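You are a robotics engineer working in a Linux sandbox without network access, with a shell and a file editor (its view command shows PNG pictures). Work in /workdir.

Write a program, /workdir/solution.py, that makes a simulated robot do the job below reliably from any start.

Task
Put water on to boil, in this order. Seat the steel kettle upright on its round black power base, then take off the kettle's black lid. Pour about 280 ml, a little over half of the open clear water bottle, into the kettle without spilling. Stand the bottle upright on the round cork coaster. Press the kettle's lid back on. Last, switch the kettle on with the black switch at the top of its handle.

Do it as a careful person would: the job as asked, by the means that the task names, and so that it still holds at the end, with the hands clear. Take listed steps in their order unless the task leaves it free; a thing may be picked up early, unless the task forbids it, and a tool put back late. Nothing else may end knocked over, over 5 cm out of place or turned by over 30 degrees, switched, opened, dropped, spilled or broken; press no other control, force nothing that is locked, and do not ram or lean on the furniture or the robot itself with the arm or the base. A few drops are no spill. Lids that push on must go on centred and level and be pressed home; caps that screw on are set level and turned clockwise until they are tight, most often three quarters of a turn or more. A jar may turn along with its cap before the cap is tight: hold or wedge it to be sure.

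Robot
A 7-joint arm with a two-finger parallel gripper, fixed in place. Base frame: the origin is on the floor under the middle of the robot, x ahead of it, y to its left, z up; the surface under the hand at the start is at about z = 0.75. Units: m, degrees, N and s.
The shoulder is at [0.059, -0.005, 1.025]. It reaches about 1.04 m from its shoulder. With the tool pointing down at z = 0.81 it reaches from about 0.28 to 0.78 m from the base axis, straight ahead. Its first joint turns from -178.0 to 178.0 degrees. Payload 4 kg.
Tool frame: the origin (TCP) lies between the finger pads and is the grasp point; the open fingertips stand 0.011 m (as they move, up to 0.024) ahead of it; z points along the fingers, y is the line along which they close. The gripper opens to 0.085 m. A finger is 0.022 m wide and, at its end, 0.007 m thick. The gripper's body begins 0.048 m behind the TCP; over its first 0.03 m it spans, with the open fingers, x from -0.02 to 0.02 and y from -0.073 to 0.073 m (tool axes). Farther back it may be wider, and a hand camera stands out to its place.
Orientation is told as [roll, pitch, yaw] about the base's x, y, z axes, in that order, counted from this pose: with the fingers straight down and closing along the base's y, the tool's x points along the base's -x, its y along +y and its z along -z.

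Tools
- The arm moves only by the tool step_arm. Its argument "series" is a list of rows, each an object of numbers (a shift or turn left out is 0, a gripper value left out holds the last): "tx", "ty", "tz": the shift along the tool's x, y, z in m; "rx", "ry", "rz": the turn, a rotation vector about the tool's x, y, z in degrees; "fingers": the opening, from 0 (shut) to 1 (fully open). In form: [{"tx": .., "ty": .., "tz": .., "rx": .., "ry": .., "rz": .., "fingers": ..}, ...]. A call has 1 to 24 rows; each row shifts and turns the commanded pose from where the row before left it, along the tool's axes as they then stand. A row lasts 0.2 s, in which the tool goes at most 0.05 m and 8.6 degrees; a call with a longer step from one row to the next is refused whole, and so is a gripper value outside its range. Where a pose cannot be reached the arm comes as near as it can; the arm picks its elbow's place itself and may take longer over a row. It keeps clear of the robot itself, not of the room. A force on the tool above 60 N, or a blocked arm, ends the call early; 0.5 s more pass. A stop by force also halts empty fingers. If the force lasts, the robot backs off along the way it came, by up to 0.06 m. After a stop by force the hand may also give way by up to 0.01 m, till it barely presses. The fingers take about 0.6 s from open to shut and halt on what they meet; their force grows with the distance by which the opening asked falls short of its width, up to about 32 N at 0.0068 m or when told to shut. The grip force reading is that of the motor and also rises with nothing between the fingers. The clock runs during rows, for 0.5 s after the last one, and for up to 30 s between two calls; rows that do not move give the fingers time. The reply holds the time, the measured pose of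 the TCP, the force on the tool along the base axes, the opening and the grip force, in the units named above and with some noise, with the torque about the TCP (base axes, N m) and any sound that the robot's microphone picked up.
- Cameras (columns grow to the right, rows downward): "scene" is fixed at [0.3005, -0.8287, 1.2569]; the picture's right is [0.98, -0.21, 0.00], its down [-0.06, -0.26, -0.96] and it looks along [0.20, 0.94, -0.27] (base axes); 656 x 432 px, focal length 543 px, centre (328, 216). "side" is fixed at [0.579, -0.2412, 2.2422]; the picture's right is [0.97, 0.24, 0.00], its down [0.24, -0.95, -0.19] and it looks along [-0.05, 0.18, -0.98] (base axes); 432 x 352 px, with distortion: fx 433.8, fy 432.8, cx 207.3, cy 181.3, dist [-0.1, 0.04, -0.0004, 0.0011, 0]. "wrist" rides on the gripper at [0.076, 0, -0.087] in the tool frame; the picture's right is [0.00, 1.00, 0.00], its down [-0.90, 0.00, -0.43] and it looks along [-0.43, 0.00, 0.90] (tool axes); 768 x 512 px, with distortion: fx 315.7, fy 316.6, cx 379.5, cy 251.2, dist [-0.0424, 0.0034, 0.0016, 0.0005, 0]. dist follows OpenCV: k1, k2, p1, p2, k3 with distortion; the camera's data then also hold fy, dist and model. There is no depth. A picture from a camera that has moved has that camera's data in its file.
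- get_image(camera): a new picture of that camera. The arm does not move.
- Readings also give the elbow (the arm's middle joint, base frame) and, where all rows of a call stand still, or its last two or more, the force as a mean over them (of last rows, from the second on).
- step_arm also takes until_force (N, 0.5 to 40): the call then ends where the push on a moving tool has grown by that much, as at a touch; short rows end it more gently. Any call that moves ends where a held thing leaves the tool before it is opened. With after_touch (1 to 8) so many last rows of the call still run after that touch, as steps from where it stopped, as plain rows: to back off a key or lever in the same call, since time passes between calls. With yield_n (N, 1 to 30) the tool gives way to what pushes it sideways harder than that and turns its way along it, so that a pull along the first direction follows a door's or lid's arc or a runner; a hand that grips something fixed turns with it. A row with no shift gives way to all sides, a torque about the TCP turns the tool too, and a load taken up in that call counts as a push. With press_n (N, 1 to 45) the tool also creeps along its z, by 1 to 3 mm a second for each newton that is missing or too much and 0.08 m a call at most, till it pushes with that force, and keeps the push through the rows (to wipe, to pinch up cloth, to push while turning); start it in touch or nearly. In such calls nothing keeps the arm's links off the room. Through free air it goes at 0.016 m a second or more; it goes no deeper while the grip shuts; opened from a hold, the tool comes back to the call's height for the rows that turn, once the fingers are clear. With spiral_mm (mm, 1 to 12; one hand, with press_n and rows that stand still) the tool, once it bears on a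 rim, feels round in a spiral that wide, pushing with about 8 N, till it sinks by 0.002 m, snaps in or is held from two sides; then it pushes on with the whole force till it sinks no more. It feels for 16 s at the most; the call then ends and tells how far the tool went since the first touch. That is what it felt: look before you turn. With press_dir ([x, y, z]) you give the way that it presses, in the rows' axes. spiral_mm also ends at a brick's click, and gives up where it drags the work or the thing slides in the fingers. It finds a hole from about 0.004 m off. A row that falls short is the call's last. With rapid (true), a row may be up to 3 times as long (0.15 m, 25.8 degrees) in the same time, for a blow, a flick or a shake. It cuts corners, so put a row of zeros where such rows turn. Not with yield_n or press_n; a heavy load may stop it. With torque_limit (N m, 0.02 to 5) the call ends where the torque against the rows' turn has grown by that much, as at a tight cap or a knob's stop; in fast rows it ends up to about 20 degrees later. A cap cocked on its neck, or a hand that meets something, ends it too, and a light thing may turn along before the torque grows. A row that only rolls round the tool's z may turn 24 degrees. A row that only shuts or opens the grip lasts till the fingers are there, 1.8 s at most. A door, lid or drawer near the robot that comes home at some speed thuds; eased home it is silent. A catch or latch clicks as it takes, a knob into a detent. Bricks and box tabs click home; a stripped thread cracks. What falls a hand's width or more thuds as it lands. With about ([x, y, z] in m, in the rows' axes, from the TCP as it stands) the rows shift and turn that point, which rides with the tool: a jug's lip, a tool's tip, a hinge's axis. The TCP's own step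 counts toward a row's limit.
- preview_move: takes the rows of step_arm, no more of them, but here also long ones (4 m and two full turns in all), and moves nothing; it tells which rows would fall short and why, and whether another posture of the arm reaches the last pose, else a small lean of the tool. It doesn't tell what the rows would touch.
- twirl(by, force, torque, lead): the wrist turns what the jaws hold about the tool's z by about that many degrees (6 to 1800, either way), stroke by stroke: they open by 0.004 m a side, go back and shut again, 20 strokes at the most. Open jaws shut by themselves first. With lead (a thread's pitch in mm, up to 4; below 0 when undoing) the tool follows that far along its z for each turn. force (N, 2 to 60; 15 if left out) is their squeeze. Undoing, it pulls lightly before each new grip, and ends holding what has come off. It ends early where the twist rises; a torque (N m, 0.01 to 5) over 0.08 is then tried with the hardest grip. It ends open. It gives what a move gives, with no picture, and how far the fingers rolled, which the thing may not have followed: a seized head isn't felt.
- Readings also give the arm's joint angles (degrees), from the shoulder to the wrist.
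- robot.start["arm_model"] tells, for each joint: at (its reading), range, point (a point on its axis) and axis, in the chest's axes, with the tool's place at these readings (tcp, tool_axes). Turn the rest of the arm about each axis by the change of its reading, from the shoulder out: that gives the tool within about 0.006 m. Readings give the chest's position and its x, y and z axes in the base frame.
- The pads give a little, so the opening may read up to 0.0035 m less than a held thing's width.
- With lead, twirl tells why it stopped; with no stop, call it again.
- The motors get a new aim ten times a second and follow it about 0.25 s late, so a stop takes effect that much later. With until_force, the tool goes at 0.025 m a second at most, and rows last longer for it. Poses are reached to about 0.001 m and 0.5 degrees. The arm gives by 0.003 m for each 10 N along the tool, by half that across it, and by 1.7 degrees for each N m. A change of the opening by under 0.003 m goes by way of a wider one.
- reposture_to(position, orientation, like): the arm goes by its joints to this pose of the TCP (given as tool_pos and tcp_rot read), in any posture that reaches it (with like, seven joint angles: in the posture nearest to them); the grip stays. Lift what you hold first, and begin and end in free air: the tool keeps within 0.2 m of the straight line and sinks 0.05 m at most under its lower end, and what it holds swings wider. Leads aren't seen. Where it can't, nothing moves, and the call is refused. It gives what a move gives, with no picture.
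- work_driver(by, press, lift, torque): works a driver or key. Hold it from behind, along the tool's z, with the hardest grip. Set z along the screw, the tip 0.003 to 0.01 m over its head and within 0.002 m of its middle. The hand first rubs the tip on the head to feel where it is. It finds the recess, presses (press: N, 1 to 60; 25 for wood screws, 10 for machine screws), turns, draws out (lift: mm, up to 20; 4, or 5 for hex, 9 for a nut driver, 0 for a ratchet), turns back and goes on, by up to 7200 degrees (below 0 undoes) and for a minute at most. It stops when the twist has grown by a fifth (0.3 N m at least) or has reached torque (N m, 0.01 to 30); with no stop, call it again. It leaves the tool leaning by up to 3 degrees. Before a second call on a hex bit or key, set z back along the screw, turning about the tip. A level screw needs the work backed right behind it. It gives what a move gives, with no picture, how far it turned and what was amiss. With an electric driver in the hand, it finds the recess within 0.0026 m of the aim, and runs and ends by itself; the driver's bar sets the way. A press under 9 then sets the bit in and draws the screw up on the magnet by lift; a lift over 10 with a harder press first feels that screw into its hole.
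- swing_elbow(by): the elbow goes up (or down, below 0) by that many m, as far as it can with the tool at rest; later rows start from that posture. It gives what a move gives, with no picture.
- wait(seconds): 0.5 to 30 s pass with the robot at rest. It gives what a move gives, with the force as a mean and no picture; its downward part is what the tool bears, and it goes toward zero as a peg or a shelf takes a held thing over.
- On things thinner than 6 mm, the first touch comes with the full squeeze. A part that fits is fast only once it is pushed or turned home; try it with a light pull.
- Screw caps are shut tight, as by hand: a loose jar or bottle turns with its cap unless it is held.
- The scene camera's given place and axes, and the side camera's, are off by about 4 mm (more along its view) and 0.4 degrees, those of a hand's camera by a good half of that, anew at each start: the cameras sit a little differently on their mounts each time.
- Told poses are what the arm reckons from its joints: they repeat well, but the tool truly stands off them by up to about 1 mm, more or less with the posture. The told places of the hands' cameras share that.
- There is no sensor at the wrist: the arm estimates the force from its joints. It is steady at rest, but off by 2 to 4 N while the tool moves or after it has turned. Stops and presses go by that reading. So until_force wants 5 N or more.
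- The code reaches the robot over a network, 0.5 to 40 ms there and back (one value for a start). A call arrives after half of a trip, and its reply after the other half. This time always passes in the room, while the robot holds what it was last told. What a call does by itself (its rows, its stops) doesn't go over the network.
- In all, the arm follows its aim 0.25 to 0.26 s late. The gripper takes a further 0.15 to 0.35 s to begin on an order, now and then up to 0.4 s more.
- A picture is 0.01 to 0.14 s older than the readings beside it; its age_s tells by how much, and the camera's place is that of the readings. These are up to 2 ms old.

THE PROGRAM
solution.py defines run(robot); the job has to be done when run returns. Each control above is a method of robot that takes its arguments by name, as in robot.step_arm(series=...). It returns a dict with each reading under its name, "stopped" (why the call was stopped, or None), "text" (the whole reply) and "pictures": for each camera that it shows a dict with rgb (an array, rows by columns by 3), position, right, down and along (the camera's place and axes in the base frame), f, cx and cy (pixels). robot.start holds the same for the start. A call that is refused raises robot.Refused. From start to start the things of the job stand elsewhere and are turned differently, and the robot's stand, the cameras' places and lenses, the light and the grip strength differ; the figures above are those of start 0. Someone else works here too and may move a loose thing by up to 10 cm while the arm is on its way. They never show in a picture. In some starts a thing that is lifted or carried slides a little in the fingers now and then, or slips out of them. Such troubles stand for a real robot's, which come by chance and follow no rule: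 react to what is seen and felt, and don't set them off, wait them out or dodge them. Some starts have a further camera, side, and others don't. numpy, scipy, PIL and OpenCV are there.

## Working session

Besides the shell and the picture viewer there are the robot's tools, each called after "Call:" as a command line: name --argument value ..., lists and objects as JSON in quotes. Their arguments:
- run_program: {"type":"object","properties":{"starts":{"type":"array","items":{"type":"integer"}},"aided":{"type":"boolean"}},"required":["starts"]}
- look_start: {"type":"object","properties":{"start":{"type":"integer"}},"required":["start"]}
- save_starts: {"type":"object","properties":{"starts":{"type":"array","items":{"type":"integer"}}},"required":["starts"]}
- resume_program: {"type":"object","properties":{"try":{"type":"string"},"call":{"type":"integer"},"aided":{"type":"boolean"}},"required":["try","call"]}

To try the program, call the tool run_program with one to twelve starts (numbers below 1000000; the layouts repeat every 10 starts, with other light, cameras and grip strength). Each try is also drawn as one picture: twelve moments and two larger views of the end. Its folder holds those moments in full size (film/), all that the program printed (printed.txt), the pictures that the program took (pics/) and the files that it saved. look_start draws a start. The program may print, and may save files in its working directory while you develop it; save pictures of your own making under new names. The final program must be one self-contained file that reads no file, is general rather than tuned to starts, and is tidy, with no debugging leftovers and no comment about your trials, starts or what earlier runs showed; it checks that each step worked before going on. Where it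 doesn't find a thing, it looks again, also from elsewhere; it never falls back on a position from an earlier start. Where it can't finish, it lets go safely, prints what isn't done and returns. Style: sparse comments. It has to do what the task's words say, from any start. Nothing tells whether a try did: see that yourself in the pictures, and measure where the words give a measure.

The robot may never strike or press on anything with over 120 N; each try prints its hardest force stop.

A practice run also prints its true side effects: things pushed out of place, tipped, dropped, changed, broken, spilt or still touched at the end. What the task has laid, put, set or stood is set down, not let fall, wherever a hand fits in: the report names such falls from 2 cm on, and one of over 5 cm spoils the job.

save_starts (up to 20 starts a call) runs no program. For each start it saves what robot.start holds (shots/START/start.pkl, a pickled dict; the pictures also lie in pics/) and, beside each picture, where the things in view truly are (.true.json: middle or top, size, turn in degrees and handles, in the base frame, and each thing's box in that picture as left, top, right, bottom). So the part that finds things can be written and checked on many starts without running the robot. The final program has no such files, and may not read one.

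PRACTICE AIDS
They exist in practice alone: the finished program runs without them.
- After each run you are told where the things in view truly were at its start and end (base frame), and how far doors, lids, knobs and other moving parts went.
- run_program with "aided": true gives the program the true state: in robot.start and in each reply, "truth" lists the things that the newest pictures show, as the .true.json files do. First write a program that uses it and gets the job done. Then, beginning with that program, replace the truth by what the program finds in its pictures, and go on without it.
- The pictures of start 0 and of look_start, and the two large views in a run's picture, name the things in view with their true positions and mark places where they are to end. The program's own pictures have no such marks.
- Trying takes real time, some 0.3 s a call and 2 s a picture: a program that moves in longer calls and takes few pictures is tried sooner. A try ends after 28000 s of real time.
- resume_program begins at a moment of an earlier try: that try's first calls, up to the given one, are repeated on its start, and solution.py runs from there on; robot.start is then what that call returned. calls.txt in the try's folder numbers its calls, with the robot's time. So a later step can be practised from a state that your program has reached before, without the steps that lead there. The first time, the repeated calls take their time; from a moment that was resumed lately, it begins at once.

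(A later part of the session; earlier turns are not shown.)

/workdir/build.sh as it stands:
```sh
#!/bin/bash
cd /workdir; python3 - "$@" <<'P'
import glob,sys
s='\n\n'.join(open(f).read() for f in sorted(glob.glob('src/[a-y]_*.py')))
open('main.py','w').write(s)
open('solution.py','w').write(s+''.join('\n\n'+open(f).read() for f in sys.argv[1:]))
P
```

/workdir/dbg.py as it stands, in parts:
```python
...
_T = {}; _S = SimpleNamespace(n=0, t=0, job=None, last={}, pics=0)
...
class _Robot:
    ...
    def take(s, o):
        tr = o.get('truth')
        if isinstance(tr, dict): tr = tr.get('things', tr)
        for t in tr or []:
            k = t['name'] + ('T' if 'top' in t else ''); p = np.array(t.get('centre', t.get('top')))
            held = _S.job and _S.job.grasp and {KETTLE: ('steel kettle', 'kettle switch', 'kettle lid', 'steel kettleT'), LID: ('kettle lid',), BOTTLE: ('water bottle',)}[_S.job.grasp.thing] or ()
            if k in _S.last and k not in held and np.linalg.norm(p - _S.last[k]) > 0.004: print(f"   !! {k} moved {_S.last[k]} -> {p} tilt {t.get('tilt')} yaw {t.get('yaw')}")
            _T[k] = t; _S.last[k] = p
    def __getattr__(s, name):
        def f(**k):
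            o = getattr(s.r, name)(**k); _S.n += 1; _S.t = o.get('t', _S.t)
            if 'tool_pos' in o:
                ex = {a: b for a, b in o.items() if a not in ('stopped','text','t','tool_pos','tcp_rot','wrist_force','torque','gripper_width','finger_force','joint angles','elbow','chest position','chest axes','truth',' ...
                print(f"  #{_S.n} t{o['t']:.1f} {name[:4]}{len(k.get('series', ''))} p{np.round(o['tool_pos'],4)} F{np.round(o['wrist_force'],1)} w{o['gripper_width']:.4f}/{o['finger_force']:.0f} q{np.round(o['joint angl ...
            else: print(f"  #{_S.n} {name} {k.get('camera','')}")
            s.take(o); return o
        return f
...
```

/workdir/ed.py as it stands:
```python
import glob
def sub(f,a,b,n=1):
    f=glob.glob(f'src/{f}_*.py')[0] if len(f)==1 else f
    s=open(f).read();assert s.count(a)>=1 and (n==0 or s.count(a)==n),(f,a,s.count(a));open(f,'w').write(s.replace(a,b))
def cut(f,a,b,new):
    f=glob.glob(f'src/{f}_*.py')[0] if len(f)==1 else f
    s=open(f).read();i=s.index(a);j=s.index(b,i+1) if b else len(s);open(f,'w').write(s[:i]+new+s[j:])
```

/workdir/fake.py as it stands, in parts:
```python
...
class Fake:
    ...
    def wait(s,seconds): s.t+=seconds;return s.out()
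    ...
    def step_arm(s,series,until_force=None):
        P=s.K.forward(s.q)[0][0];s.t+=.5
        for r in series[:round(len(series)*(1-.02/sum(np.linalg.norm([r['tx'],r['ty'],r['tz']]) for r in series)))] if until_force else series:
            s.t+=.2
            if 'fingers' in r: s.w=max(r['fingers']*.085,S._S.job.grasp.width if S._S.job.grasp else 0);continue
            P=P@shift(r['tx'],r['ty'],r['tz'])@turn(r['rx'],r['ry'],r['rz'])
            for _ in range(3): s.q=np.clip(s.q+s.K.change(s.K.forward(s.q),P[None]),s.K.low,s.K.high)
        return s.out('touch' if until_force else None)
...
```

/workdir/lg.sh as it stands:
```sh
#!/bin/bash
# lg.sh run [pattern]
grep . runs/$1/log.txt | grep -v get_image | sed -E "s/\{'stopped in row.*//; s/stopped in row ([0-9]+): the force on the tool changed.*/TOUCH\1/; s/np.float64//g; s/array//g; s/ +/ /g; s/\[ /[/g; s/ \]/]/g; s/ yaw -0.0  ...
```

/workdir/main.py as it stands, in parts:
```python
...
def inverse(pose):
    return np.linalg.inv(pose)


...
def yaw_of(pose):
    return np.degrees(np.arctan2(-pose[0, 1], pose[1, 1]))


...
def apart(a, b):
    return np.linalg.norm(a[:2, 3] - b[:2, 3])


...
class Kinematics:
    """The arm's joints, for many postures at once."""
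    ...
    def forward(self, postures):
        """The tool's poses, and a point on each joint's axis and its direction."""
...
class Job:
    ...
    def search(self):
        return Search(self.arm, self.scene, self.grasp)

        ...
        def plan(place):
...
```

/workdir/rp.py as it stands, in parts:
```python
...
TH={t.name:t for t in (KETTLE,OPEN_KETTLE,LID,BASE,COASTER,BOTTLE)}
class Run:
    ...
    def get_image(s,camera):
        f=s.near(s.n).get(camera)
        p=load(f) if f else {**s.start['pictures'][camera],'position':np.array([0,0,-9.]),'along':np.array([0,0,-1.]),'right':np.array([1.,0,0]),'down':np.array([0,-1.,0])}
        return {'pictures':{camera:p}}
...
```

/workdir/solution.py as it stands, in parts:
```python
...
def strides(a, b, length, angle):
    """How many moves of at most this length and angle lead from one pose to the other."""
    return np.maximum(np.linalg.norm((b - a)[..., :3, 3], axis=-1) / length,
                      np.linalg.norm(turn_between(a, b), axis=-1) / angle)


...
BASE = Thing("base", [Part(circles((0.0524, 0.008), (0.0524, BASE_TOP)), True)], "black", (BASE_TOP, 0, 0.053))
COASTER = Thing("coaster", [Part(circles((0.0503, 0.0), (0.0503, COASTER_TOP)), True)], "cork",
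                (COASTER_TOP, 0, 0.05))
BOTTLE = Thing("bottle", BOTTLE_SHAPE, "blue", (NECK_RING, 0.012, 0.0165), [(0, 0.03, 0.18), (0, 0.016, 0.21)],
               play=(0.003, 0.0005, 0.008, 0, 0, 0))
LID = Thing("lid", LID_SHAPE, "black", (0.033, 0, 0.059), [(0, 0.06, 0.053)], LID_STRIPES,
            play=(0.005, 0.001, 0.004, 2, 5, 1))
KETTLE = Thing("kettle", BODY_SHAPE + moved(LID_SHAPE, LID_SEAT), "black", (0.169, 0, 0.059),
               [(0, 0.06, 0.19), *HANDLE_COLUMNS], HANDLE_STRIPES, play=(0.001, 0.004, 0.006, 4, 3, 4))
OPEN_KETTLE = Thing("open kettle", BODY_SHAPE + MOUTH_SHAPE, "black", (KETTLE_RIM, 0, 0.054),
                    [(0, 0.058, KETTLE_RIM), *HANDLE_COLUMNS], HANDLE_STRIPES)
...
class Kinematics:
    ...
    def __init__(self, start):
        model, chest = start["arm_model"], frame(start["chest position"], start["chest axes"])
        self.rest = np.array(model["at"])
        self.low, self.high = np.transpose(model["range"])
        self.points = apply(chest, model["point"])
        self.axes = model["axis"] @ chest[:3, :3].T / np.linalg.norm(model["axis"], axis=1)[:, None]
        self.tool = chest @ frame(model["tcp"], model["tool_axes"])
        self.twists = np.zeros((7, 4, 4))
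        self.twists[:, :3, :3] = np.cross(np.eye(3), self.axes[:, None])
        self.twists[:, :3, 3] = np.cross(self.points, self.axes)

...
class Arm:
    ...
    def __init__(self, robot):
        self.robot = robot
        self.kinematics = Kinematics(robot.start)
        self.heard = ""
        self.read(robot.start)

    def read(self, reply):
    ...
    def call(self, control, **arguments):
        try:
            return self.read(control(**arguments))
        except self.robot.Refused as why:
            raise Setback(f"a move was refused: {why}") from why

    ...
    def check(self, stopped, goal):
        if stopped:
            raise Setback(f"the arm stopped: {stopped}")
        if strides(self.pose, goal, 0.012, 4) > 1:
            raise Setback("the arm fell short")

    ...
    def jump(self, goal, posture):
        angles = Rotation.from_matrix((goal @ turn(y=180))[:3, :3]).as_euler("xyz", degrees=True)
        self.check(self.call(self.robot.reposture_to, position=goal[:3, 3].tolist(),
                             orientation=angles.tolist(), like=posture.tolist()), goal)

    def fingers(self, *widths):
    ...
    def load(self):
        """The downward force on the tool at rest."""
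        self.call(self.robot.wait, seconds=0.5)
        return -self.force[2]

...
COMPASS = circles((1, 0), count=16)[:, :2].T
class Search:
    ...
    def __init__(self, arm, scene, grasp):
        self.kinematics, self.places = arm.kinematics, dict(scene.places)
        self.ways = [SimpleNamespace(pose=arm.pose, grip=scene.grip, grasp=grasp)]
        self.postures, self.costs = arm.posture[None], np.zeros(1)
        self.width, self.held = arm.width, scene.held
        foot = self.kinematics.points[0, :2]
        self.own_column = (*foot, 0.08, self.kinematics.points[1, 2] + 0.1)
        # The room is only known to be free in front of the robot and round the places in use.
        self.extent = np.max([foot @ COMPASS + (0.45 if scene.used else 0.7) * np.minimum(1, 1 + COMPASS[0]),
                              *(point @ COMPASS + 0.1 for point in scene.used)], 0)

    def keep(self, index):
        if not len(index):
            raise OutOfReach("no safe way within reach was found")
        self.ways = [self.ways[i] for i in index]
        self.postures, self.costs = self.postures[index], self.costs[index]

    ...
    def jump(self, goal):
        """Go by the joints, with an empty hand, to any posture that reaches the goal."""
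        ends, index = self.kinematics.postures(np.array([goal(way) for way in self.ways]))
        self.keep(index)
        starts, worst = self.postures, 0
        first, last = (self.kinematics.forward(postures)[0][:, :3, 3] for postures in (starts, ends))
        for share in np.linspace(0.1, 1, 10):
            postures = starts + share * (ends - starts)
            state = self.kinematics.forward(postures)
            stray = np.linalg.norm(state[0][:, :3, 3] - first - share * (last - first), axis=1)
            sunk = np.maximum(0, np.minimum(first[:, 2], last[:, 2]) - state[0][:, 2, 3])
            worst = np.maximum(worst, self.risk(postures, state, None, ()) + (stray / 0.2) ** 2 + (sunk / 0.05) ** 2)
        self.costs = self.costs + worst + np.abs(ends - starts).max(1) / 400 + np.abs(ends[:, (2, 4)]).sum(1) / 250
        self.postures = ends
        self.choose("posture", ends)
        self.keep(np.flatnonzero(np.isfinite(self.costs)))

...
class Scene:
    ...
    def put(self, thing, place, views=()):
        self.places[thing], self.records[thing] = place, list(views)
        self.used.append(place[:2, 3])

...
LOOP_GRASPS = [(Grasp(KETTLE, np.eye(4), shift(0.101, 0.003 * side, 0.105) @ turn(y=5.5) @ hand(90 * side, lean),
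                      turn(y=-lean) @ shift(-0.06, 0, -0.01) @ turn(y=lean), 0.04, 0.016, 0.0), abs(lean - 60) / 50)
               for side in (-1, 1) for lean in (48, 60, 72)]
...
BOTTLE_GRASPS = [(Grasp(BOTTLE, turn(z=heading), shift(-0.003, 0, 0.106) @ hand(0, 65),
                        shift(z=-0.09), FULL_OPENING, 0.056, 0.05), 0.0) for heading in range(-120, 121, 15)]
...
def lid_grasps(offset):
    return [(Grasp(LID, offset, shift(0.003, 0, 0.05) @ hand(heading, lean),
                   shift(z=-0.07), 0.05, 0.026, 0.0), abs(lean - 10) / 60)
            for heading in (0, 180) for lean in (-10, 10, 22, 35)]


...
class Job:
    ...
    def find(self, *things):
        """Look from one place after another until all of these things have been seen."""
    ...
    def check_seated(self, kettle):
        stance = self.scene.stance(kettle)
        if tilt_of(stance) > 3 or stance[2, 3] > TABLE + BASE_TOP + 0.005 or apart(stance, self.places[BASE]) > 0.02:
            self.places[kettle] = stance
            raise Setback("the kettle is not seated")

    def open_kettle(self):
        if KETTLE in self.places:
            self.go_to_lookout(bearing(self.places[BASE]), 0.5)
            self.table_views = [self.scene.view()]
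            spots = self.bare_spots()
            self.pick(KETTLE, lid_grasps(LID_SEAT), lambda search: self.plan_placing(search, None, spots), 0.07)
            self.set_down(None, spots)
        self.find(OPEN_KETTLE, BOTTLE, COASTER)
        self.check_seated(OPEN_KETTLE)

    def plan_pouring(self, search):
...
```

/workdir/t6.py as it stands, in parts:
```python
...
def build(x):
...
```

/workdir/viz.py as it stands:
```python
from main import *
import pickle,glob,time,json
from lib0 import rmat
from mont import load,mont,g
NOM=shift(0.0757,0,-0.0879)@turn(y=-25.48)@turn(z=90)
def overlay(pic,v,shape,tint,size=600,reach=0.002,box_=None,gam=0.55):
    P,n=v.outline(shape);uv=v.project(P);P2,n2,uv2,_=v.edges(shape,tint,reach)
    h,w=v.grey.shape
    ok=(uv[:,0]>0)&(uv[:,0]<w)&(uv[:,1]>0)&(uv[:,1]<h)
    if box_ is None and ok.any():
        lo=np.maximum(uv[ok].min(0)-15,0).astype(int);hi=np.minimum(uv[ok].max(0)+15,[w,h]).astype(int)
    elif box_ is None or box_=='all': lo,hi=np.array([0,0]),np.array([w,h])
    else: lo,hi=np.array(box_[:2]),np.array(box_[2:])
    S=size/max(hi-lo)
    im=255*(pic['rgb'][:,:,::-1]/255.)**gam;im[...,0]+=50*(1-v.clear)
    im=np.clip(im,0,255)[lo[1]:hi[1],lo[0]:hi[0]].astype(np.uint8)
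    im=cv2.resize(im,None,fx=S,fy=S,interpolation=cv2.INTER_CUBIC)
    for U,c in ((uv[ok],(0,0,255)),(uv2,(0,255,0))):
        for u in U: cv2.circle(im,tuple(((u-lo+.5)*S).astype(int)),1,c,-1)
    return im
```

```bash
cd /workdir && sed -i 's/s\/observe\/obs\/;/s\/observe\/obs\/; s\/\\{.?mean force.?: \\[[^]]*\\]\/\/;/' lg.sh; W=135 ./lg.sh 014_start105 | sed -n '/close_kettle/,$p' | grep -v '^ #' | head -32; echo; W=135 ./lg.sh 014_start108 | sed -n '/close_kettle/,$p' | grep -E 'grip lid|open kettle|TOUCH|Setb|!!' | head -20; echo;  W=135 ./lg.sh 014_start100 'grip k|base|stance|Setb|!!|TOUCH' | head -12; W=135 ./lg.sh 014_start100 | grep -B5 -m1 refused
```

```text
== close_kettle t=223.9
 plan cost 1.80 of 7 cpu 0.0 {posture: ([67, -16, 50, 96, 24, 61, -21])}
 obs open kettle [1v 0.95/69 ..7.. 3v 0.71/119] [0.8065 -0.0041 0.763] yaw 165.5 ERR [2.9 0. 0.] dyaw 0.5 tt 0
 obs lid [1v 0.95/62 ..7.. 3v 0.88/253] [0.6879 -0.1121 0.75] yaw 150.0 ERR [1.9 -1.1 0.] dyaw 0.0 tt 0
 plan cost 2.19 of 32 cpu 0.1 {grasp: 180/22, posture: ([10, 28, 25, 71, -5, 62, -18]), height: 0.865, spot: [0. 0. 0.136]}
 obs lid [1v 0.99/89 ..7.. 3v 0.97/238] [0.6877 -0.112 0.75] yaw 150.3 ERR [1.7 -1. 0.] dyaw 0.3 tt 0
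 obs lid [1v 0.97/126 ..7.. 3v 0.93/266] [0.6879 -0.1119 0.75] yaw 150.0 ERR [1.9 -0.9 0.] dyaw 0.0 tt 0
 grip lid [1v 1.00/105 1v 1.00/105] slid [1. -0.1 1.9] rot [-0. -0.1 -0.] tilt 0.2 ERR [2. -1.3 -1.4] dyaw -0.0 tt 0
 plan cost 0.46 of 2 cpu 0.0 {grasp: 180/22, height: 0.865, spot: [0. 0. 0.136]}
 grip lid [1v 1.00/58 1v 1.00/58] slid [1.2 -0.3 2.] rot [0.4 -0.2 -0.] tilt 0.4 ERR [2. -1.6 -1.6] dyaw 0.0 tt 0
 obs open kettle [1v 0.79/133 ..7.. 3v 0.84/225] [0.804 -0.0043 0.763] yaw 165.2 ERR [0.5 -0.2 0.] dyaw 0.2 tt 0
Setback: the arm stopped: stopped in row 8: the held thing left the tool; the commanded pose is now the measured one.
== recover t=250.3
 plan cost 1.25 of 8 cpu 0.0 {posture: ([-93, -9, -50, 93, -18, 59, 20])}
 obs bottle [1v 1.00/30 ..3.. 3v 0.90/120] [0.389 -0.1888 0.756] yaw -120.3 ERR [-1. -1.8 0.5] tt 0
 obs kettle [1v 0.69/119 ..7.. 1v 0.68/118] [0.8038 -0.004 0.763] yaw 166.0 ERR [0.3 0.2 0.] dyaw 1.0 tt 0
== close_kettle t=261.3
== open_kettle t=261.3
 plan cost 1.85 of 5 cpu 0.0 {posture: ([-65, -11, -50, 94, -18, 59, 17])}
 plan cost 3.25 of 903 cpu 1.5 {grasp: 180/22, posture: ([3, 44, 0, 41, 6, 74, -17]), height: 0.865, spot: [0.576 0. 0.75] yaw 120.0}
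 obs kettle [1v 0.60/110 ..7.. 2v 0.58/209] [0.8031 -0.0107 0.763] yaw 160.9 ERR [-0.5 -6.6 0.] dyaw -4.1 tt 0
 obs kettle [1v 0.55/105 ..7.. 3v 0.58/315] [0.803 -0.0112 0.763] yaw 160.6 ERR [-0.6 -7.1 0.] dyaw -4.4 tt 0
 grip lid [1v 0.08/8 1v 0.63/71] slid [3.3 -3.2 3.9] rot [13.8 14.1 -0.6] tilt 19.8 ERR [5.3 -4.8 -13.] dyaw -4.8 tt 28
Setback: no safe way within reach was found.
== recover t=280.8
 !! kettle lid moved [0.806 -0.025 1.048] -> [0.81 -0.017 0.939] tilt 31 yaw 159.0
 plan cost 3.09 of 8 cpu 0.0 {posture: ([-32, -6, 0, 94, -4, 57, 7])}
 obs bottle [1v 1.00/30 ..3.. 3v 0.98/96] [0.3897 -0.1875 0.756] yaw -120.3 ERR [-0.3 -0.5 0.5] tt 0
 obs kettle [1v 0.65/113 ..12.. 1v 0.62/120] [0.801 -0.0164 0.763] yaw 156.7 ERR [-3.3 -11.4 0.] dyaw -6.3 tt 0
== close_kettle t=294.5
== open_kettle t=294.5
 plan cost 1.85 of 7 cpu 0.0 {posture: ([0, -7, 0, 95, 0, 57, 0])}

 obs open kettle [1v 0.96/68 ..7.. 3v 0.69/118] [0.807 -0.0298 0.763] yaw 166.3 ERR [-2.7 2.8 0.] dyaw 0.3 tt 0
 grip lid [1v 1.00/105 1v 1.00/105] slid [0.1 0.4 1.8] rot [-0.5 -0.2 0.] tilt 0.7 ERR [1.2 -0.5 -0.7] dyaw -0.0 tt 0
 grip lid [1v 1.00/80 1v 1.00/80] slid [0.2 0.5 1.7] rot [-0.5 -0.7 0.] tilt 0.9 ERR [1.9 -0.6 -1.2] dyaw 0.2 tt 0
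 obs open kettle [1v 1.00/45 ..13.. 1v 1.00/44] [0.8115 -0.0303 0.763] yaw 167.2 ERR [1.8 2.3 0.] dyaw 1.2 tt 0
 grip lid [1v 0.99/105 1v 0.99/105] slid [0.4 0.2 1.7] rot [-0.1 -0.4 0.] tilt 0.8 ERR [1.4 0.2 -1.] dyaw -0.6 tt 1
 obs open kettle [1v 0.00/0 ..13.. 1v 0.00/0] [0.8115 -0.0303 0.763] yaw 167.2 ERR [1.8 2.3 0.] dyaw 1.2 tt 0
 grip lid [1v 1.00/105 1v 1.00/105] slid [-0.1 0. 1.8] rot [-0.1 -0.6 0.] tilt 0.2 ERR [2.1 -0.2 -1.2] dyaw 0.2 tt 1
 #131 t222.8 step24 p[0.8086 -0.0297 0.9485] F[-2.5 -0.1 0.9] w0.0265/32 q[-14 55 -39 51 -137 -62 148] TOUCH23
Setback: the lid did not snap home.
 grip lid [1v 0.99/105 1v 0.99/105] slid [-0.1 0.1 1.8] rot [-0.5 -0.5 0.] tilt 0.6 ERR [2. 0.3 -1.2] dyaw -0.2 tt 1
 grip lid [1v 1.00/66 1v 1.00/66] slid [-0. 0.2 1.6] rot [-0.5 -1. 0.] tilt 0.4 ERR [1.9 -0.3 -1.4] dyaw 0.2 tt 1
 grip lid [1v 1.00/106 1v 1.00/106] slid [-0.2 0.2 1.9] rot [-0.4 -0.9 0.] tilt 0.2 ERR [1.3 -0.1 -1.3] dyaw 0.0 tt 1
 #142 t238.4 step18 p[0.6855 -0.1389 0.8008] F[-1.8 -0.8 0.2] w0.0265/32 q[-23 50 -25 88 -125 -34 115] TOUCH12
 obs open kettle [1v 0.89/142 ..7.. 3v 0.81/206] [0.8098 -0.0285 0.763] yaw 166.7 ERR [0.1 4.1 0.] dyaw 0.7 tt 0
 obs open kettle [1v 0.97/69 ..7.. 3v 0.85/236] [0.8104 -0.0296 0.763] yaw 165.3 ERR [0.7 3.1 0.] dyaw -0.7 tt 0
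 grip lid [1v 1.00/103 1v 1.00/103] slid [-0.6 0.2 2.7] rot [-0.4 -0.4 0.] tilt 0.7 ERR [1.6 -0.4 -0.9] dyaw -0.8 tt 0
 grip lid [1v 1.00/56 1v 1.00/56] slid [-0.7 0.2 2.5] rot [-0.4 -0.5 0.] tilt 0.2 ERR [1.5 -0.7 -1.3] dyaw -0.8 tt 1
 obs open kettle [1v 0.58/95 ..7.. 3v 0.75/301] [0.809 -0.0292 0.763] yaw 166.8 ERR [-0.7 3.4 0.] dyaw 0.8 tt 0
 grip lid [1v 1.00/104 1v 1.00/104] slid [-0.8 0. 2.4] rot [-0.1 -0.5 -0.] tilt 0.6 ERR [1.9 -0.4 -1.2] dyaw -0.9 tt 1
 obs open kettle [1v 0.00/0 ..13.. 1v 0.00/0] [0.809 -0.0292 0.763] yaw 166.8 ERR [-0.7 3.4 0.] dyaw 0.8 tt 0

 obs base [1v 0.97/60 1v 0.97/60] [0.5554 0.006 0.75] ERR [-1.6 3. 0.]
 calibrated base [0.5564 0.0033 0.75] ERR [-0.6 0.3 0.]
 grip kettle [1v 0.83/168 1v 0.87/175] slid [0.5 -4.4 1.7] rot [-0.2 -0. 0.9] tilt 0.6 ERR [0.1 -0.9 -1.7] dyaw -0.1 tt 0
 grip kettle [1v 0.79/159 1v 0.80/159] slid [0.3 -4.6 1.8] rot [0.1 -0.2 1.] tilt 0.4 ERR [0.6 0. -1.9] dyaw -0.7 tt 0
 obs base [1v 0.00/0 ..4.. 1v 0.00/0] [0.5564 0.0033 0.75] ERR [-0.6 0.3 0.]
 grip kettle [1v 0.86/172 1v 0.91/183] slid [0.7 -4.6 1.8] rot [0.2 -0.1 0.9] tilt 0.5 ERR [0.1 0.1 -1.5] dyaw -0.2 tt 0
 obs base [1v 0.00/0 ..4.. 1v 0.00/0] [0.5564 0.0033 0.75] ERR [-0.6 0.3 0.]
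 grip kettle [1v 0.88/179 1v 0.93/187] slid [0.6 -4.3 1.9] rot [-0.1 0.1 0.9] tilt 0.1 ERR [-0.6 -0.9 -2.2] dyaw -0.2 tt 0
 #40 t82.0 step18 p[0.6282 -0.0696 0.8673] F[-0.4 -0.2 -2.9] w0.0148/28 q[-48 49 -29 97 -46 37 109] TOUCH12
 !! kettle switch moved [0.624 -0.062 0.943] -> [0.62 -0.063 0.943] tilt None yaw None
 stance kettle [1v 0.92/127] [0.5533 0.0048 0.7598] yaw -46.4 tilt 0.6 ERR [-1.6 0. -3.2] dyaw -0.4 tt 0
 #69 t127.2 step18 p[0.6338 0.1669 0.8003] F[0.3 1.4 1.] w0.0261/26 q[27 47 14 86 -6 37 -44] TOUCH11
 obs bottle [1v 1.00/68 ..3.. 1v 1.00/68] [0.3922 -0.0136 0.756] yaw 75.4 ERR [-0.8 1.4 0.5] tt 0
 #127 t221.9 step7 p[0.3695 -0.0959 1.0706] F[0. -1.5 -0.7] w0.0846/0 q[-63 28 -9 101 138 -99 -39] 
 obs bottle [1v 1.00/39 ..3.. 2v 1.00/107] [0.3921 -0.0136 0.756] yaw 75.4 ERR [-0.9 1.4 0.5] tt 0
== close_kettle t=221.9
 plan cost 3.00 of 7 cpu 0.0 {posture: ([-64, -11, -50, 94, 162, -59, -163])}
Setback: a move was refused: it found no way there; nothing moved.
```

View /workdir/runs/014_start105/film.png

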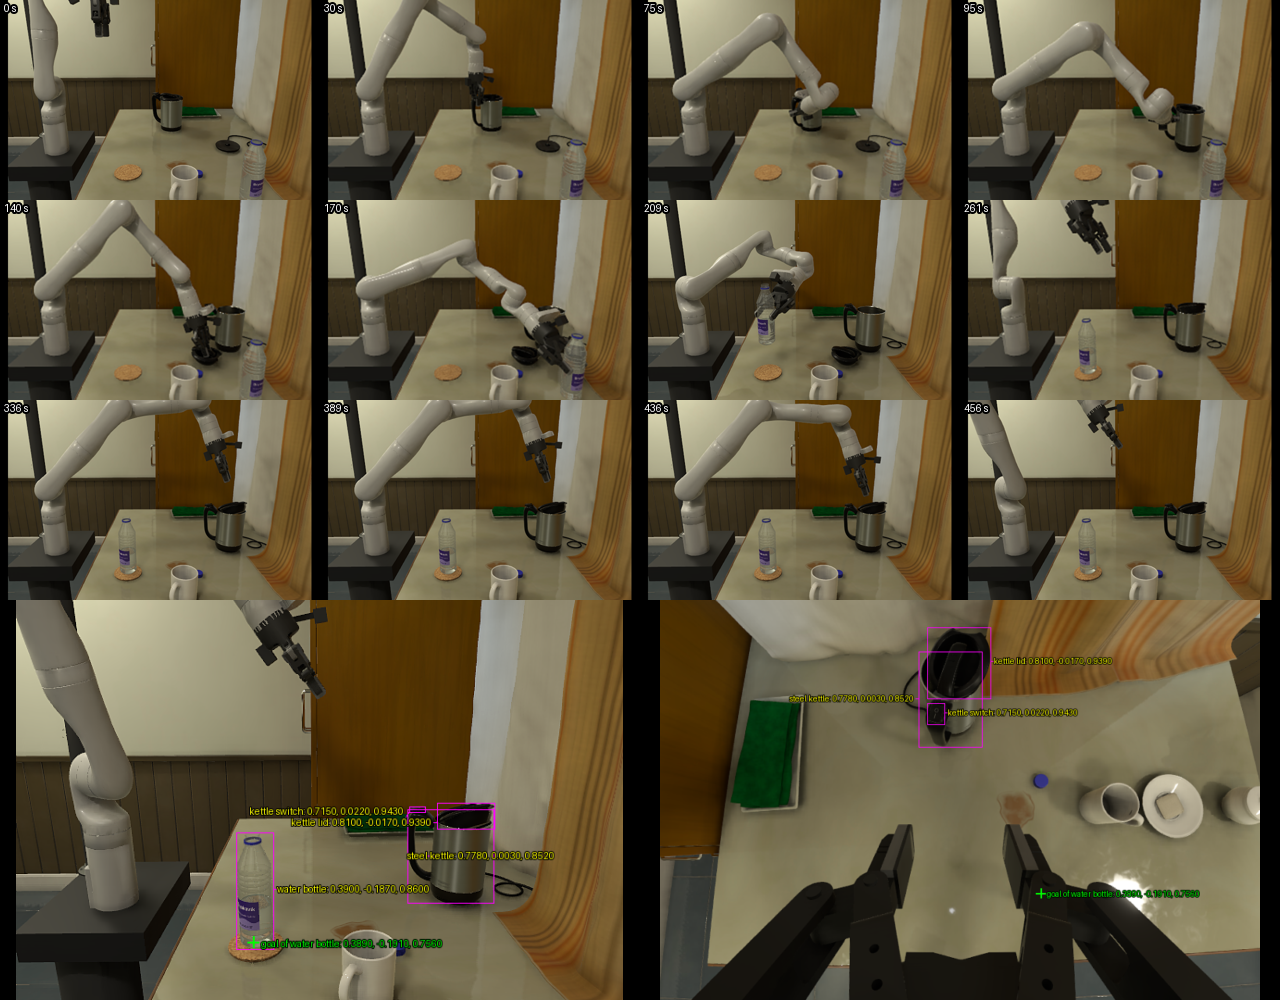

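```bash
cd /workdir && W=200 ./lg.sh 014_start105 | sed -n '/close_kettle/,$p' | grep -E '^ #1(3[4-9]|4[0-2]|5[3-9]|60) ' | sed -E 's/ q\[[^]]*\]//'; grep -m1 'left the tool' runs/014_start105/log.txt | cut -c150-; python3 - <<'P'
from rp import *
r=Run('014_start105')
for e in r.log[-30:][:12]: print(e['n'],e['kind'],e['thing'],e['T']['kettle lid']['centre'],e['T']['kettle lid']['tilt'],e['T']['kettle lid']['yaw'])
P
W=150 ./lg.sh 014_start100 'kettle \[' | sed -n '10,16p'; for s in 100 101 102 103 104 105 106 107 108 109; do echo $s $(grep -E "^==|heard" runs/014_start$s/log.txt | sed -E "s/^== (...).*/\1/; s/^ *#[0-9]+ t[0-9.]+ (\w+).*heard': '([a-z, ]*).*/[\1:\2]/" | head -14); done
```

```text
 #135 t236.1 step8 p[0.6626 -0.0971 0.8653] F[-0.2 0.6 -0.8] w0.0505/0 
 #137 t237.7 step4 p[0.6686 -0.101 0.8487] F[-1.6 0.4 -0.6] w0.0505/0 
 #138 t239.4 step6 p[0.6854 -0.1109 0.7999] F[-0.5 1.5 -0.5] w0.0505/0 
 #139 t241.7 step6 p[0.6852 -0.1106 0.8] F[-1.1 0.9 -0.1] w0.0265/38 }
 #140 t243.2 step5 p[0.6846 -0.1101 0.8195] F[-3.2 0.6 -0.5] w0.0265/38 
 #142 t245.9 step10 p[0.6853 -0.1107 1.0122] F[-0.7 1. -1.3] w0.0265/38 
 #153 t269.3 repo0 p[0.7753 0.003 1.0694] F[-1.8 0. -0.2] w0.0500/0 
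 #154 t270.0 step1 p[0.7751 0.0028 1.0697] F[-2.3 -0.1 0.1] w0.0500/0 }
 #156 t271.8 step4 p[0.7757 -0.0003 1.0137] F[-1.5 1.5 0.8] w0.0500/0 
 #158 t273.6 step4 p[0.7811 -0.0042 0.9979] F[-1.2 -0.1 -0.4] w0.0500/0 
 #159 t275.4 step6 p[0.8007 -0.0096 0.9493] F[-1.3 0.1 1.] w0.0500/0 
 #160 t278.3 step6 p[0.8014 -0.0098 0.9496] F[-0.6 2.4 1.3] w0.0240/39 }
tool; the commanded pose is now the measured one {'stopped in row 8': 'the held thing left the tool; the commanded pose is now the measured one'}
173 observe kettle [0.81, -0.017, 0.939] 31 159.0
177 observe kettle [0.81, -0.017, 0.939] 31 159.0
180 observe kettle [0.81, -0.017, 0.939] 31 159.0
184 observe kettle [0.81, -0.017, 0.939] 31 159.0
187 observe kettle [0.81, -0.017, 0.939] 31 159.0
191 observe kettle [0.81, -0.017, 0.939] 31 159.0
194 observe kettle [0.81, -0.017, 0.939] 31 159.0
198 observe kettle [0.81, -0.017, 0.939] 31 159.0
201 observe bottle [0.81, -0.017, 0.939] 31 159.0
202 observe kettle [0.81, -0.017, 0.939] 31 159.0
206 observe kettle [0.81, -0.017, 0.939] 31 159.0
210 observe kettle [0.81, -0.017, 0.939] 31 159.0
 grip kettle [1v 0.86/172 1v 0.91/183] slid [0.7 -4.6 1.8] rot [0.2 -0.1 0.9] tilt 0.5 ERR [0.1 0.1 -1.5] dyaw -0.2 tt 0
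 grip kettle [1v 0.88/179 1v 0.93/187] slid [0.6 -4.3 1.9] rot [-0.1 0.1 0.9] tilt 0.1 ERR [-0.6 -0.9 -2.2] dyaw -0.2 tt 0
 obs kettle [1v 0.84/116 ..7.. 1v 0.85/117] [0.5542 0.0035 0.763] yaw -46.0 ERR [-0.7 -1.2 0.] dyaw 0.0 tt 0
 stance kettle [1v 0.92/127] [0.5533 0.0048 0.7598] yaw -46.4 tilt 0.6 ERR [-1.6 0. -3.2] dyaw -0.4 tt 0
 obs kettle [1v 0.95/200 ..7.. 2v 0.94/328] [0.5545 0.0045 0.763] yaw -46.5 ERR [-0.4 -0.3 0.] dyaw -0.5 tt 0
 obs kettle [1v 0.95/217 ..7.. 3v 0.94/542] [0.5548 0.0047 0.763] yaw -46.6 ERR [-0.1 -0.1 0.] dyaw -0.6 tt 0
 obs open kettle [1v 0.92/108 ..7.. 1v 0.92/108] [0.5546 0.0049 0.763] yaw -46.7 ERR [-0.3 0.1 0.] dyaw -0.7 tt 0
100 sur sea twi ope [step9:pop] rec ope pou sta clo rec rec rec rec
101 sur sea twi ope [step9:pop] pou sta clo [step24:snap] swi [step3:click]
102 sur sea ope [step10:pop] pou sta clo [step24:snap] swi [step3:click]
103 sur sea [step6:pop] ope pou sta clo [step24:snap] swi [step3:click]
104 sur sea ope [step9:pop] pou sta clo [step24:snap] swi [step3:click]
105 sur sea twi ope [step9:pop] pou sta clo rec clo ope rec clo ope
106 sur sea ope [step10:pop] pou sta clo [step24:snap] swi [step3:click]
107 sur sea twi [step6:pop] ope pou sta clo [step24:snap] swi [step3:click]
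108 sur sea ope [step10:pop] pou sta clo rec clo rec clo [step24:snap] swi [step3:click]
109 sur sea [step5:pop] ope pou sta clo [step24:snap] swi [step3:click]
```

```bash
cd /workdir && W=110 ./lg.sh 014_start105 '^ #14[3-9] ' | sed -E 's/ q\[[^]]*\]//'; python3 - <<'P'
from rp import *
r=Run('014_start105')
for e in r.log:
    if 143<e['n']<165: print(e['n'],e['kind'],e['thing'],e['T']['kettle lid']['centre'],e['T']['kettle lid']['tilt'],e['T']['kettle lid']['yaw'])
P
W=150 ./lg.sh 014_start100 | grep -B7 -m1 Setback | grep -v '^ #'; for s in 103 107 109; do grep -B2 -A1 "pop" runs/014_start$s/log.txt | sed -E 's/ q\[[^]]*\]//; s/ +/ /g' | cut -c1-100; done; W=150 ./lg.sh 014_start108 'step24.*TOUCH|stance'
```

```text
 #143 t247.1 step3 p[0.6847 -0.1092 1.0104] F[-0.1 0.7 -1.3] w0.0265/38 
 #145 t250.3 step8 p[0.8023 -0.0037 1.0107] F[-1. 0.2 0.4] w0.0000/30 stopped in row 8
 #146 t252.8 step6 p[0.8023 -0.0037 1.011] F[-2.6 -0.2 -0.5] w0.0500/0 }
 #147 t254.9 step8 p[0.7765 0.0033 1.0757] F[-2.5 0.6 -1.4] w0.0500/0 
 #148 t256.0 step3 p[0.7765 0.0032 1.0752] F[-2.2 0.6 -0.6] w0.0500/0 }
 #149 t261.3 repo0 p[0.4499 -0.2187 1.2001] F[-1.5 -1.1 -0.7] w0.0500/0 
144 observe open kettle [0.686, -0.11, 0.986] 0 150.0
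149 observe bottle [0.805, -0.015, 0.938] 28 173.0
150 observe kettle [0.805, -0.015, 0.938] 28 173.0
154 observe kettle [0.805, -0.015, 0.938] 28 173.0
156 observe kettle [0.805, -0.015, 0.938] 28 173.0
161 grip lid [0.804, -0.019, 1.008] 28 163.0
 obs lid [1v 0.99/94 ..5.. 2v 0.99/238] [0.6327 0.1686 0.75] yaw -30.8 ERR [-2.3 1.6 0.] dyaw -0.8 tt 0
 plan cost 1.69 of 7 cpu 0.0 {posture: ([68, -16, 50, 96, 24, 61, -21])}
 obs open kettle [1v 0.92/108 ..7.. 1v 0.92/108] [0.5546 0.0049 0.763] yaw -46.7 ERR [-0.3 0.1 0.] dyaw -0.7 tt 0
 obs bottle [1v 1.00/26 ..3.. 3v 1.00/52] [0.6934 -0.2124 0.75] ERR [-1.6 -1.4 0.5] tt 0
 obs coaster [1v 1.00/64 ..3.. 3v 1.00/190] [0.3896 -0.0155 0.75] ERR [-0.4 1.5 0.]
 stance open kettle [1v 0.91/121] [0.5447 0.0085 0.7656] yaw -46.5 tilt 3.9 ERR [-10.2 3.7 2.6] dyaw -0.5 tt 0
Setback: the kettle is not seated.
 #27 t44.6 step18 p[0.6285 0.1391 0.8672] F[ 0.4 -0.4 -3.7] w0.0149/35 stopped in row 11: the force 
 #28 t45.7 step3 p[0.6287 0.1387 0.8673] F[-0.8 -0.3 0. ] w0.0149/35 
 #29 t48.5 step6 p[0.6284 0.1388 0.867 ] F[-2.3 -0.3 -0.4] w0.0404/0 {'mean force': [-0.97, -0.63, -
 !! steel kettle moved [0.694 0.103 0.853] -> [0.695 0.099 0.852] tilt 0 yaw 152.0
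 #44 t78.6 step18 p[ 0.8101 -0.055 0.8703] F[ 1.7 0.1 -2.1] w0.0147/45 stopped in row 12: the force 
 #45 t79.7 step3 p[ 0.8101 -0.055 0.8702] F[ 0.8 -0.3 -2.6] w0.0147/45 
 #46 t81.6 step6 p[ 0.81 -0.0552 0.8688] F[0.3 1.2 0.8] w0.0400/0 {'mean force': [0.27, 0.19, -0.04]
 !! steel kettle moved [ 0.761 -0.001 0.853] -> [0.757 0. 0.852] tilt 0 yaw -49.0
 plan cost 0.62 of 12 cpu 0.1 {'grasp': '-90/48', 'height': 0.865, 'spot': '[0. 0. 0.013] yaw 135.0 
 #13 t32.9 step7 p[0.6019 0.2895 0.9718] F[-3.9 -3.7 -6. ] w0.0148/36 
 #14 t34.5 step5 p[0.6273 0.2177 0.972 ] F[-3.5 -2.8 -6.1] w0.0148/36 {'heard': 'pop'}
 #15 get_image wrist
 stance kettle [2v 0.88/568] [0.8115 -0.0341 0.7622] yaw 165.6 tilt 0.9 ERR [1.8 -1.4 -0.8] dyaw -0.4 tt 0
 stance open kettle [1v 0.96/69] [0.8124 -0.0298 0.7632] yaw 165.6 tilt 0.5 ERR [2.8 2.9 0.2] dyaw -0.4 tt 0
 #131 t222.8 step24 p[0.8086 -0.0297 0.9485] F[-2.5 -0.1 0.9] w0.0265/32 q[-14 55 -39 51 -137 -62 148] TOUCH23
 #174 t287.8 step24 p[0.8073 -0.0288 0.9491] F[-2.3 0.6 -0.4] w0.0265/33 q[-2 50 -4 52 10 56 -17] TOUCH24
 #217 t349.4 step24 p[0.8067 -0.0313 0.9494] F[-2.2 -0.8 1.8] w0.0265/32 q[-1 50 -2 50 8 58 -16] TOUCH22
 stance kettle [2v 0.96/367] [0.8105 -0.031 0.7614] yaw 165.9 tilt 0.4 ERR [0.8 1.6 -1.6] dyaw -0.1 tt 0
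 stance kettle [3v 0.94/542] [0.8112 -0.032 0.7614] yaw 165.9 tilt 0.6 ERR [1.5 0.6 -1.6] dyaw -0.1 tt 0
```

```bash
cd /workdir && python3 - <<'P'
from rp import *
import re
rows=[]
for d in sorted(glob.glob('runs/01[34]*')):
    r=Run(d[5:]);K=Kinematics(r.start);q0=np.array(r.start['joint angles']);plan=None
    for l in open(d+'/log.txt'):
        m=re.search(r"'posture': array\(\[([^]]*)\]",l)
        if m: plan=np.array(m[1].split(','),float)
        m=re.search(r" q\[([^]]*)\]",l)
        if 'repo' in l or 'refused' in l:
            P=K.forward(np.linspace(q0,plan,21))[0][:,:3,3];st=np.linalg.norm(P-np.linspace(P[0],P[-1],21),axis=1).max();su=min(P[0,2],P[-1,2])-P[:,2].min()
            q=np.array(m[1].split(),float) if m else None
            rows.append((round(st,3),round(su,3),abs(q-plan).max() if m else -1,d[5:],q0.astype(int).tolist(),plan.astype(int).tolist()))
        if m: q0=np.array(m[1].split(),float)
print(len(rows));print(K.low,K.high)
for x in sorted(rows)[-4:]+[x for x in rows if x[2]<0][:1]+sorted(rows,key=lambda x:x[2])[-4:]: print(*x)
P
```

```text
197
[-175. -126. -175.    2. -175. -117. -175.] [175. 126. 175. 145. 175. 117. 175.]
0.332 0.0 4.0 014_start108 [-30, 33, -42, 70, -143, -68, 137] [-18, -6, 25, 94, 0, 57, 5]
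0.337 0.006 1.0 013_start6 [-58, 24, -1, 108, 137, -100, -35] [50, -8, 25, 95, 9, 58, -10]
0.338 0.012 1.0 013_start1 [-62, 24, -11, 109, 147, -102, -31] [38, -9, 25, 96, 8, 57, -8]
0.338 0.012 1.0 014_start101 [-62, 23, -11, 110, 147, -102, -31] [39, -9, 25, 96, 8, 57, -8]
0.041 0.0 -1 014_start100 [-63, 28, -9, 101, 138, -99, -39] [-64, -11, -50, 94, 162, -59, -163]
0.056 0.011 6.0 014_start105 [-10, 34, -3, 74, -40, 98, 131] [92, -14, 50, 96, 24, 61, -23]
0.094 0.0 6.0 014_start105 [-2, 60, 3, 2, -5, 100, -20] [-32, -6, 0, 94, -4, 57, 7]
0.045 0.0 6.0 014_start106 [2, 19, -48, 107, 75, 38, -79] [87, -14, 50, 96, 24, 61, -23]
0.189 0.0 7.0 013_start6 [-49, 23, -63, 110, 142, -31, -93] [87, -15, 50, 96, 24, 61, -23]
```

```bash
cd /workdir && python3 - <<'P'
from ed import *
sub('e','np.minimum(1, 1 + COMPASS[0])','np.clip(1 + COMPASS[0], 0.25, 1)')
sub('e','''        self.keep(index)
        starts, worst = self.postures, 0
''','''        self.keep(index)
        starts = self.postures
        worst = sum(50 * (np.abs(ends - posture).max(1) < 30) for posture in self.refused)
''')
sub('e','self.kinematics, self.places = arm.kinematics, dict(scene.places)','self.kinematics, self.refused, self.places = arm.kinematics, arm.refused, dict(scene.places)')
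sub('d','''        self.heard = ""
        self.read''','''        self.heard, self.refused = "", []
        self.read''')
sub('d','''        self.check(self.call(self.robot.reposture_to, position=goal[:3, 3].tolist(),
                             orientation=angles.tolist(), like=posture.tolist()), goal)
''','''        self.refused.append(posture)
        self.check(self.call(self.robot.reposture_to, position=goal[:3, 3].tolist(),
                             orientation=angles.tolist(), like=posture.tolist()), goal)
        self.refused.clear()
''')
sub('g','''        self.find(OPEN_KETTLE, BOTTLE, COASTER)
        self.check_seated(OPEN_KETTLE)
''','''        self.find(OPEN_KETTLE, BOTTLE, COASTER)
''')
sub('dbg.py','''            s.take(o); return o''','''            return o''')
sub('dbg.py','''_S.t = o.get('t', _S.t)
''','''_S.t = o.get('t', _S.t); s.take(o)
            if _S.job and _S.job.grasp: _S.what = {KETTLE: 'steel kettle', LID: 'kettle lid', BOTTLE: 'water bottle'}[_S.job.grasp.thing]
            h = _T.get(_S.what); h = f"T{h['centre']}/{h['yaw']:.0f}/{h['tilt']}".replace(',', '') if h else ''
''')
sub('dbg.py',"pics=0)","pics=0, what=None)")
sub('dbg.py',"""astype(int)} {o['stopped'] or ''} {ex or ''}")""","""astype(int)} {h} {o.get('heard') or ''} {o['stopped'] or ''}")""")
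P
cat > mkexp.py <<'P'
# mkexp.py run call expfile : solution.py that rebuilds the job at that call and runs exp(job, robot)
import sys,os,pickle,base64,zlib
os.system('./build.sh dbg.py')
from rp import *
r=Run(sys.argv[1]);n=int(sys.argv[2]);later=[e for e in r.log if e['n']>=n];e=[e for e in r.log if e['n']<=n][-1]
if os.environ.get('NEXT'): e=later[0]
st={k:r.start[k] for k in ('arm_model','chest position','chest axes')}
def plain(x): return {k:plain(v) for k,v in x.items()} if isinstance(x,dict) else x.tolist() if isinstance(x,np.ndarray) else x
D=plain(dict(st=st,cams=list(r.start['pictures']),places=e['places'],errors=e['errors'],held=e['held'],grip=e['grip'],T=e['T']))
open('solution.py','a').write(f'''
_D={D!r}
def _run(robot):
    _T.update(_D['T']); s = robot.wait(seconds=0.5)
    robot.start = {{**s, **_D['st'], 'pictures': {{c: robot.get_image(camera=c)['pictures'][c] for c in _D['cams']}}}}
    job = Job(robot); sc = job.scene; TH = {{t.name: t for t in (KETTLE, OPEN_KETTLE, LID, BASE, COASTER, BOTTLE)}}
    for k, p in _D['places'].items(): sc.put(TH[k], np.array(p))
    sc.errors = {{k: np.array(v) for k, v in _D['errors'].items()}}
    if _D['held']:
        sc.held, sc.grip = TH[_D['held']], np.array(_D['grip'])
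        job.grasp = min((g for g, _ in LOOP_GRASPS + BOTTLE_GRASPS + lid_grasps(np.eye(4)) if g.thing is sc.held), key=lambda g: strides(g.grip, sc.grip, .01, 5))
    exp(job, robot)
'''+open(sys.argv[3]).read())
P
cat > e1.py <<'P'
def exp(job, robot):
    arm = job.arm
    base = arm.pose.copy()
    r = robot.step_arm(series=[{}]*8, press_n=20); arm.read(r); print(' ', r['text'][:300])
    r = robot.step_arm(series=[{}]*8, press_n=16, spiral_mm=5); arm.read(r); print(' ', r['text'][:500])
    arm.load()
P
python3 mkexp.py 014_start108 174 e1.py; sed -n '173,175p' runs/014_start108/calls.txt | cut -c1-100
```

```text
173 282.4 s step_arm
174 287.8 s step_arm
175 288.9 s step_arm
```

Call:
resume_program --try "014_start108" --call 174 --aided true

```text
start 108: the program ran to its end; ended at 304 s after 7 calls; force stops 0; side effects: kettle/cap is still touched; picture: runs/015_start108/film.png
truly, at the start (base frame, m): steel kettle middle [0.616, 0.09, 0.839], turned 149.0 degrees; kettle base top [0.806, -0.034, 0.763], turned 10.0 degrees; water bottle middle [0.541, -0.118, 0.854], turned -108.0 degrees; coaster top [0.353, -0.279, 0.756], turned 153.0 degrees; kettle switch middle [0.56, 0.124, 0.93], turned to 0.0 degrees (shut 0.0, open 14.0)
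truly, at the end (base frame, m): steel kettle middle [0.787, -0.024, 0.853], turned 164.0 degrees; water bottle middle [0.356, -0.286, 0.86], turned -152.0 degrees; coaster top [0.353, -0.279, 0.756], turned 153.0 degrees; kettle switch middle [0.723, -0.005, 0.943], turned to -0.0 degrees (shut 0.0, open 14.0); kettle lid middle [0.812, -0.031, 0.924], turned 167.0 degrees; kettle base middle [0.808, -0.034, 0.761], turned 87.0 degrees; kettle cord middle [0.916, -0.023, 0.76]; socket lead middle [0.975, -0.227, 0.865]; kettle plug middle [0.968, -0.222, 0.781], turned -90.0 degrees; bottle cap middle [0.59, -0.26, 0.757], turned -90.0 degrees; white curtain middle [0.949, 0.036, 1.351], its own corners [[0.934, 0.387, 0.752], [1.019, -0.349, 0.751], [0.971, -0.263, 1.964], [0.929, 0.349, 1.965]], 5% lying open
truly, parts that move: kettle switch turns from 0 (shut) to 14 (open) degrees: 0 at the start, 0 to 0 on the way, -0 at the end; cutlery drawer slides from 0 (shut) to 310 (open) mm: 0 at the start, 0 to 0 on the way, 0 at the end
49, 13.33]
torque: [0.03, -0.2, -0.04]
gripper_width: 0.0265
finger_force: 32.7
joint angles: [-1.3, 50.9, -3.2, 50.0, 9.8, 56.6, -17.2]
elbow: [0.3862, -0.0128, 1.2911]
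joint
tool_pos: [0.8112, -0.0309, 0.9484]
tcp_rot: [0.3, 23.4, 167.1]
wrist_force: [0.3, -2.4, -1.3]
mean force: [-2.83, -2.72, 7.22]
torque: [0.28, 0.03, 0.13]
gripper_width: 0.0265
finger_force: 32.4
joint angles: [-1.5, 50.4, -3.2, 50.8, 9.4, 56.3, -16.7]
elbow: [0.3841, -0.0141, 1.293]
joints allow a turn about the tool's z of: [180.0, -210.0]
the tool went since the first touch: [-0.003, -0.001, -0.0002]
chest position: [0.0, 0.0, 1.0249]
chest axes: [[1.0, 0.0, 0.0001], [0.0, 1.0, 0.0],
END t 304.2 calls 7 switch -0.0
```

```bash
cd /workdir && ./lg.sh 015_start108 '^ #'; python3 - <<'P'
from rp import *
# lid against kettle at the end, and at the press
for d in sorted(glob.glob('runs/01[34]*')):
    r=Run(d[5:]);out=[]
    for a,b in zip(r.log,r.log[1:]):
        if a['kind']=='grip' and a['thing']=='lid' and 'open kettle' in a['places'] and abs(a['true']['lid'][2,3]-.945)<.006 and apart(a['true']['lid'],a['true']['kettle'])<.02:
            rel=inverse(a['true']['kettle'])@a['true']['lid'];out.append(((rel[:2,3]*1000).round(1).tolist(),round(yaw_of(rel)),a['T']['kettle lid']['tilt']))
    e=r.log[-1];rel=inverse(e['true']['kettle'])@e['true']['lid'];e=r.log[4];r0=inverse(e['true']['kettle'])@e['true']['lid']
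    print(d[5:],out,'end',(rel[:2,3]*1000).round(1),round(yaw_of(rel)),'start',(r0[:2,3]*1000).round(1))
P
```

```text
 #1 t291.3 wait0 p[0.8073 -0.0292 0.9485] F[-1.4 -1.4 1.4] w0.0265/33 q[-1 50 -3 51 10 57 -17] 
 #5 t293.7 step8 p[0.814 -0.03 0.9488] F[-7.8 -2.1 17.4] w0.0265/33 q[-1 51 -3 50 10 57 -17] T[0.815 -0.03 0.925]/167/2 
 #6 t303.2 step8 p[0.8112 -0.0309 0.9484] F[0.3 -2.4 -1.3] w0.0265/32 q[-2 50 -3 51 9 56 -17] T[0.812 -0.032 0.924]/167/0 snap stopped in row 8: it sank and bears again, 
 #7 t304.2 wait0 p[0.8113 -0.0305 0.9487] F[-0.1 -2.2 -1.2] w0.0265/33 q[-1 50 -3 51 10 56 -17] T[0.812 -0.031 0.924]/167/0 
013_start1 [([3.3, 0.7], 0, 1)] end [ 2.9 -0.6] 0 start [2.3 0.7]
013_start3 [([1.8, -12.3], 17, 0)] end [ 2.  -1.9] 15 start [2.5 0. ]
013_start4 [([1.1, -0.7], 0, 0)] end [2.8 0.3] 1 start [ 2.4 -0.2]
013_start5 [([3.2, -0.7], -1, 1)] end [ 2.  -0.3] 0 start [ 2.4 -0.2]
013_start6 [([1.1, 1.1], -1, 1)] end [ 2.9 -0.2] -1 start [2.5 0. ]
013_start8 [([2.0, 0.7], 1, 1)] end [ 2.4 -0.2] 1 start [ 1.9 -0.2]
014_start100 [] end [-61.  170.3] 16 start [2.2 0.7]
014_start101 [([3.0, -2.9], 1, 1)] end [2.4 0.3] 1 start [2.3 0.7]
014_start102 [([-0.4, 0.3], 0, 0)] end [2.8 0. ] 1 start [2.7 0.5]
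014_start103 [([0.7, -0.7], 1, 1)] end [2.4 0.3] 0 start [2.5 0. ]
014_start104 [([2.4, -0.2], -1, 0)] end [ 2.4 -0.2] -1 start [ 2.4 -0.2]
014_start105 [] end [-8.9  9.8] -4 start [ 2.4 -0.2]
014_start106 [([3.1, -0.1], 0, 0)] end [2.2 0.2] 0 start [2.5 0. ]
014_start107 [([1.3, 0.3], 0, 2)] end [2.7 0.4] 0 start [ 2.7 -0. ]
014_start108 [([1.3, -2.4], 1, 1), ([3.5, -2.9], 1, 1), ([3.2, -1.9], 0, 1)] end [2.8 0. ] 1 start [ 1.9 -0.2]
014_start109 [([2.7, -0.8], 0, 3)] end [ 2.7 -0.8] 0 start [2.5 0.3]
```

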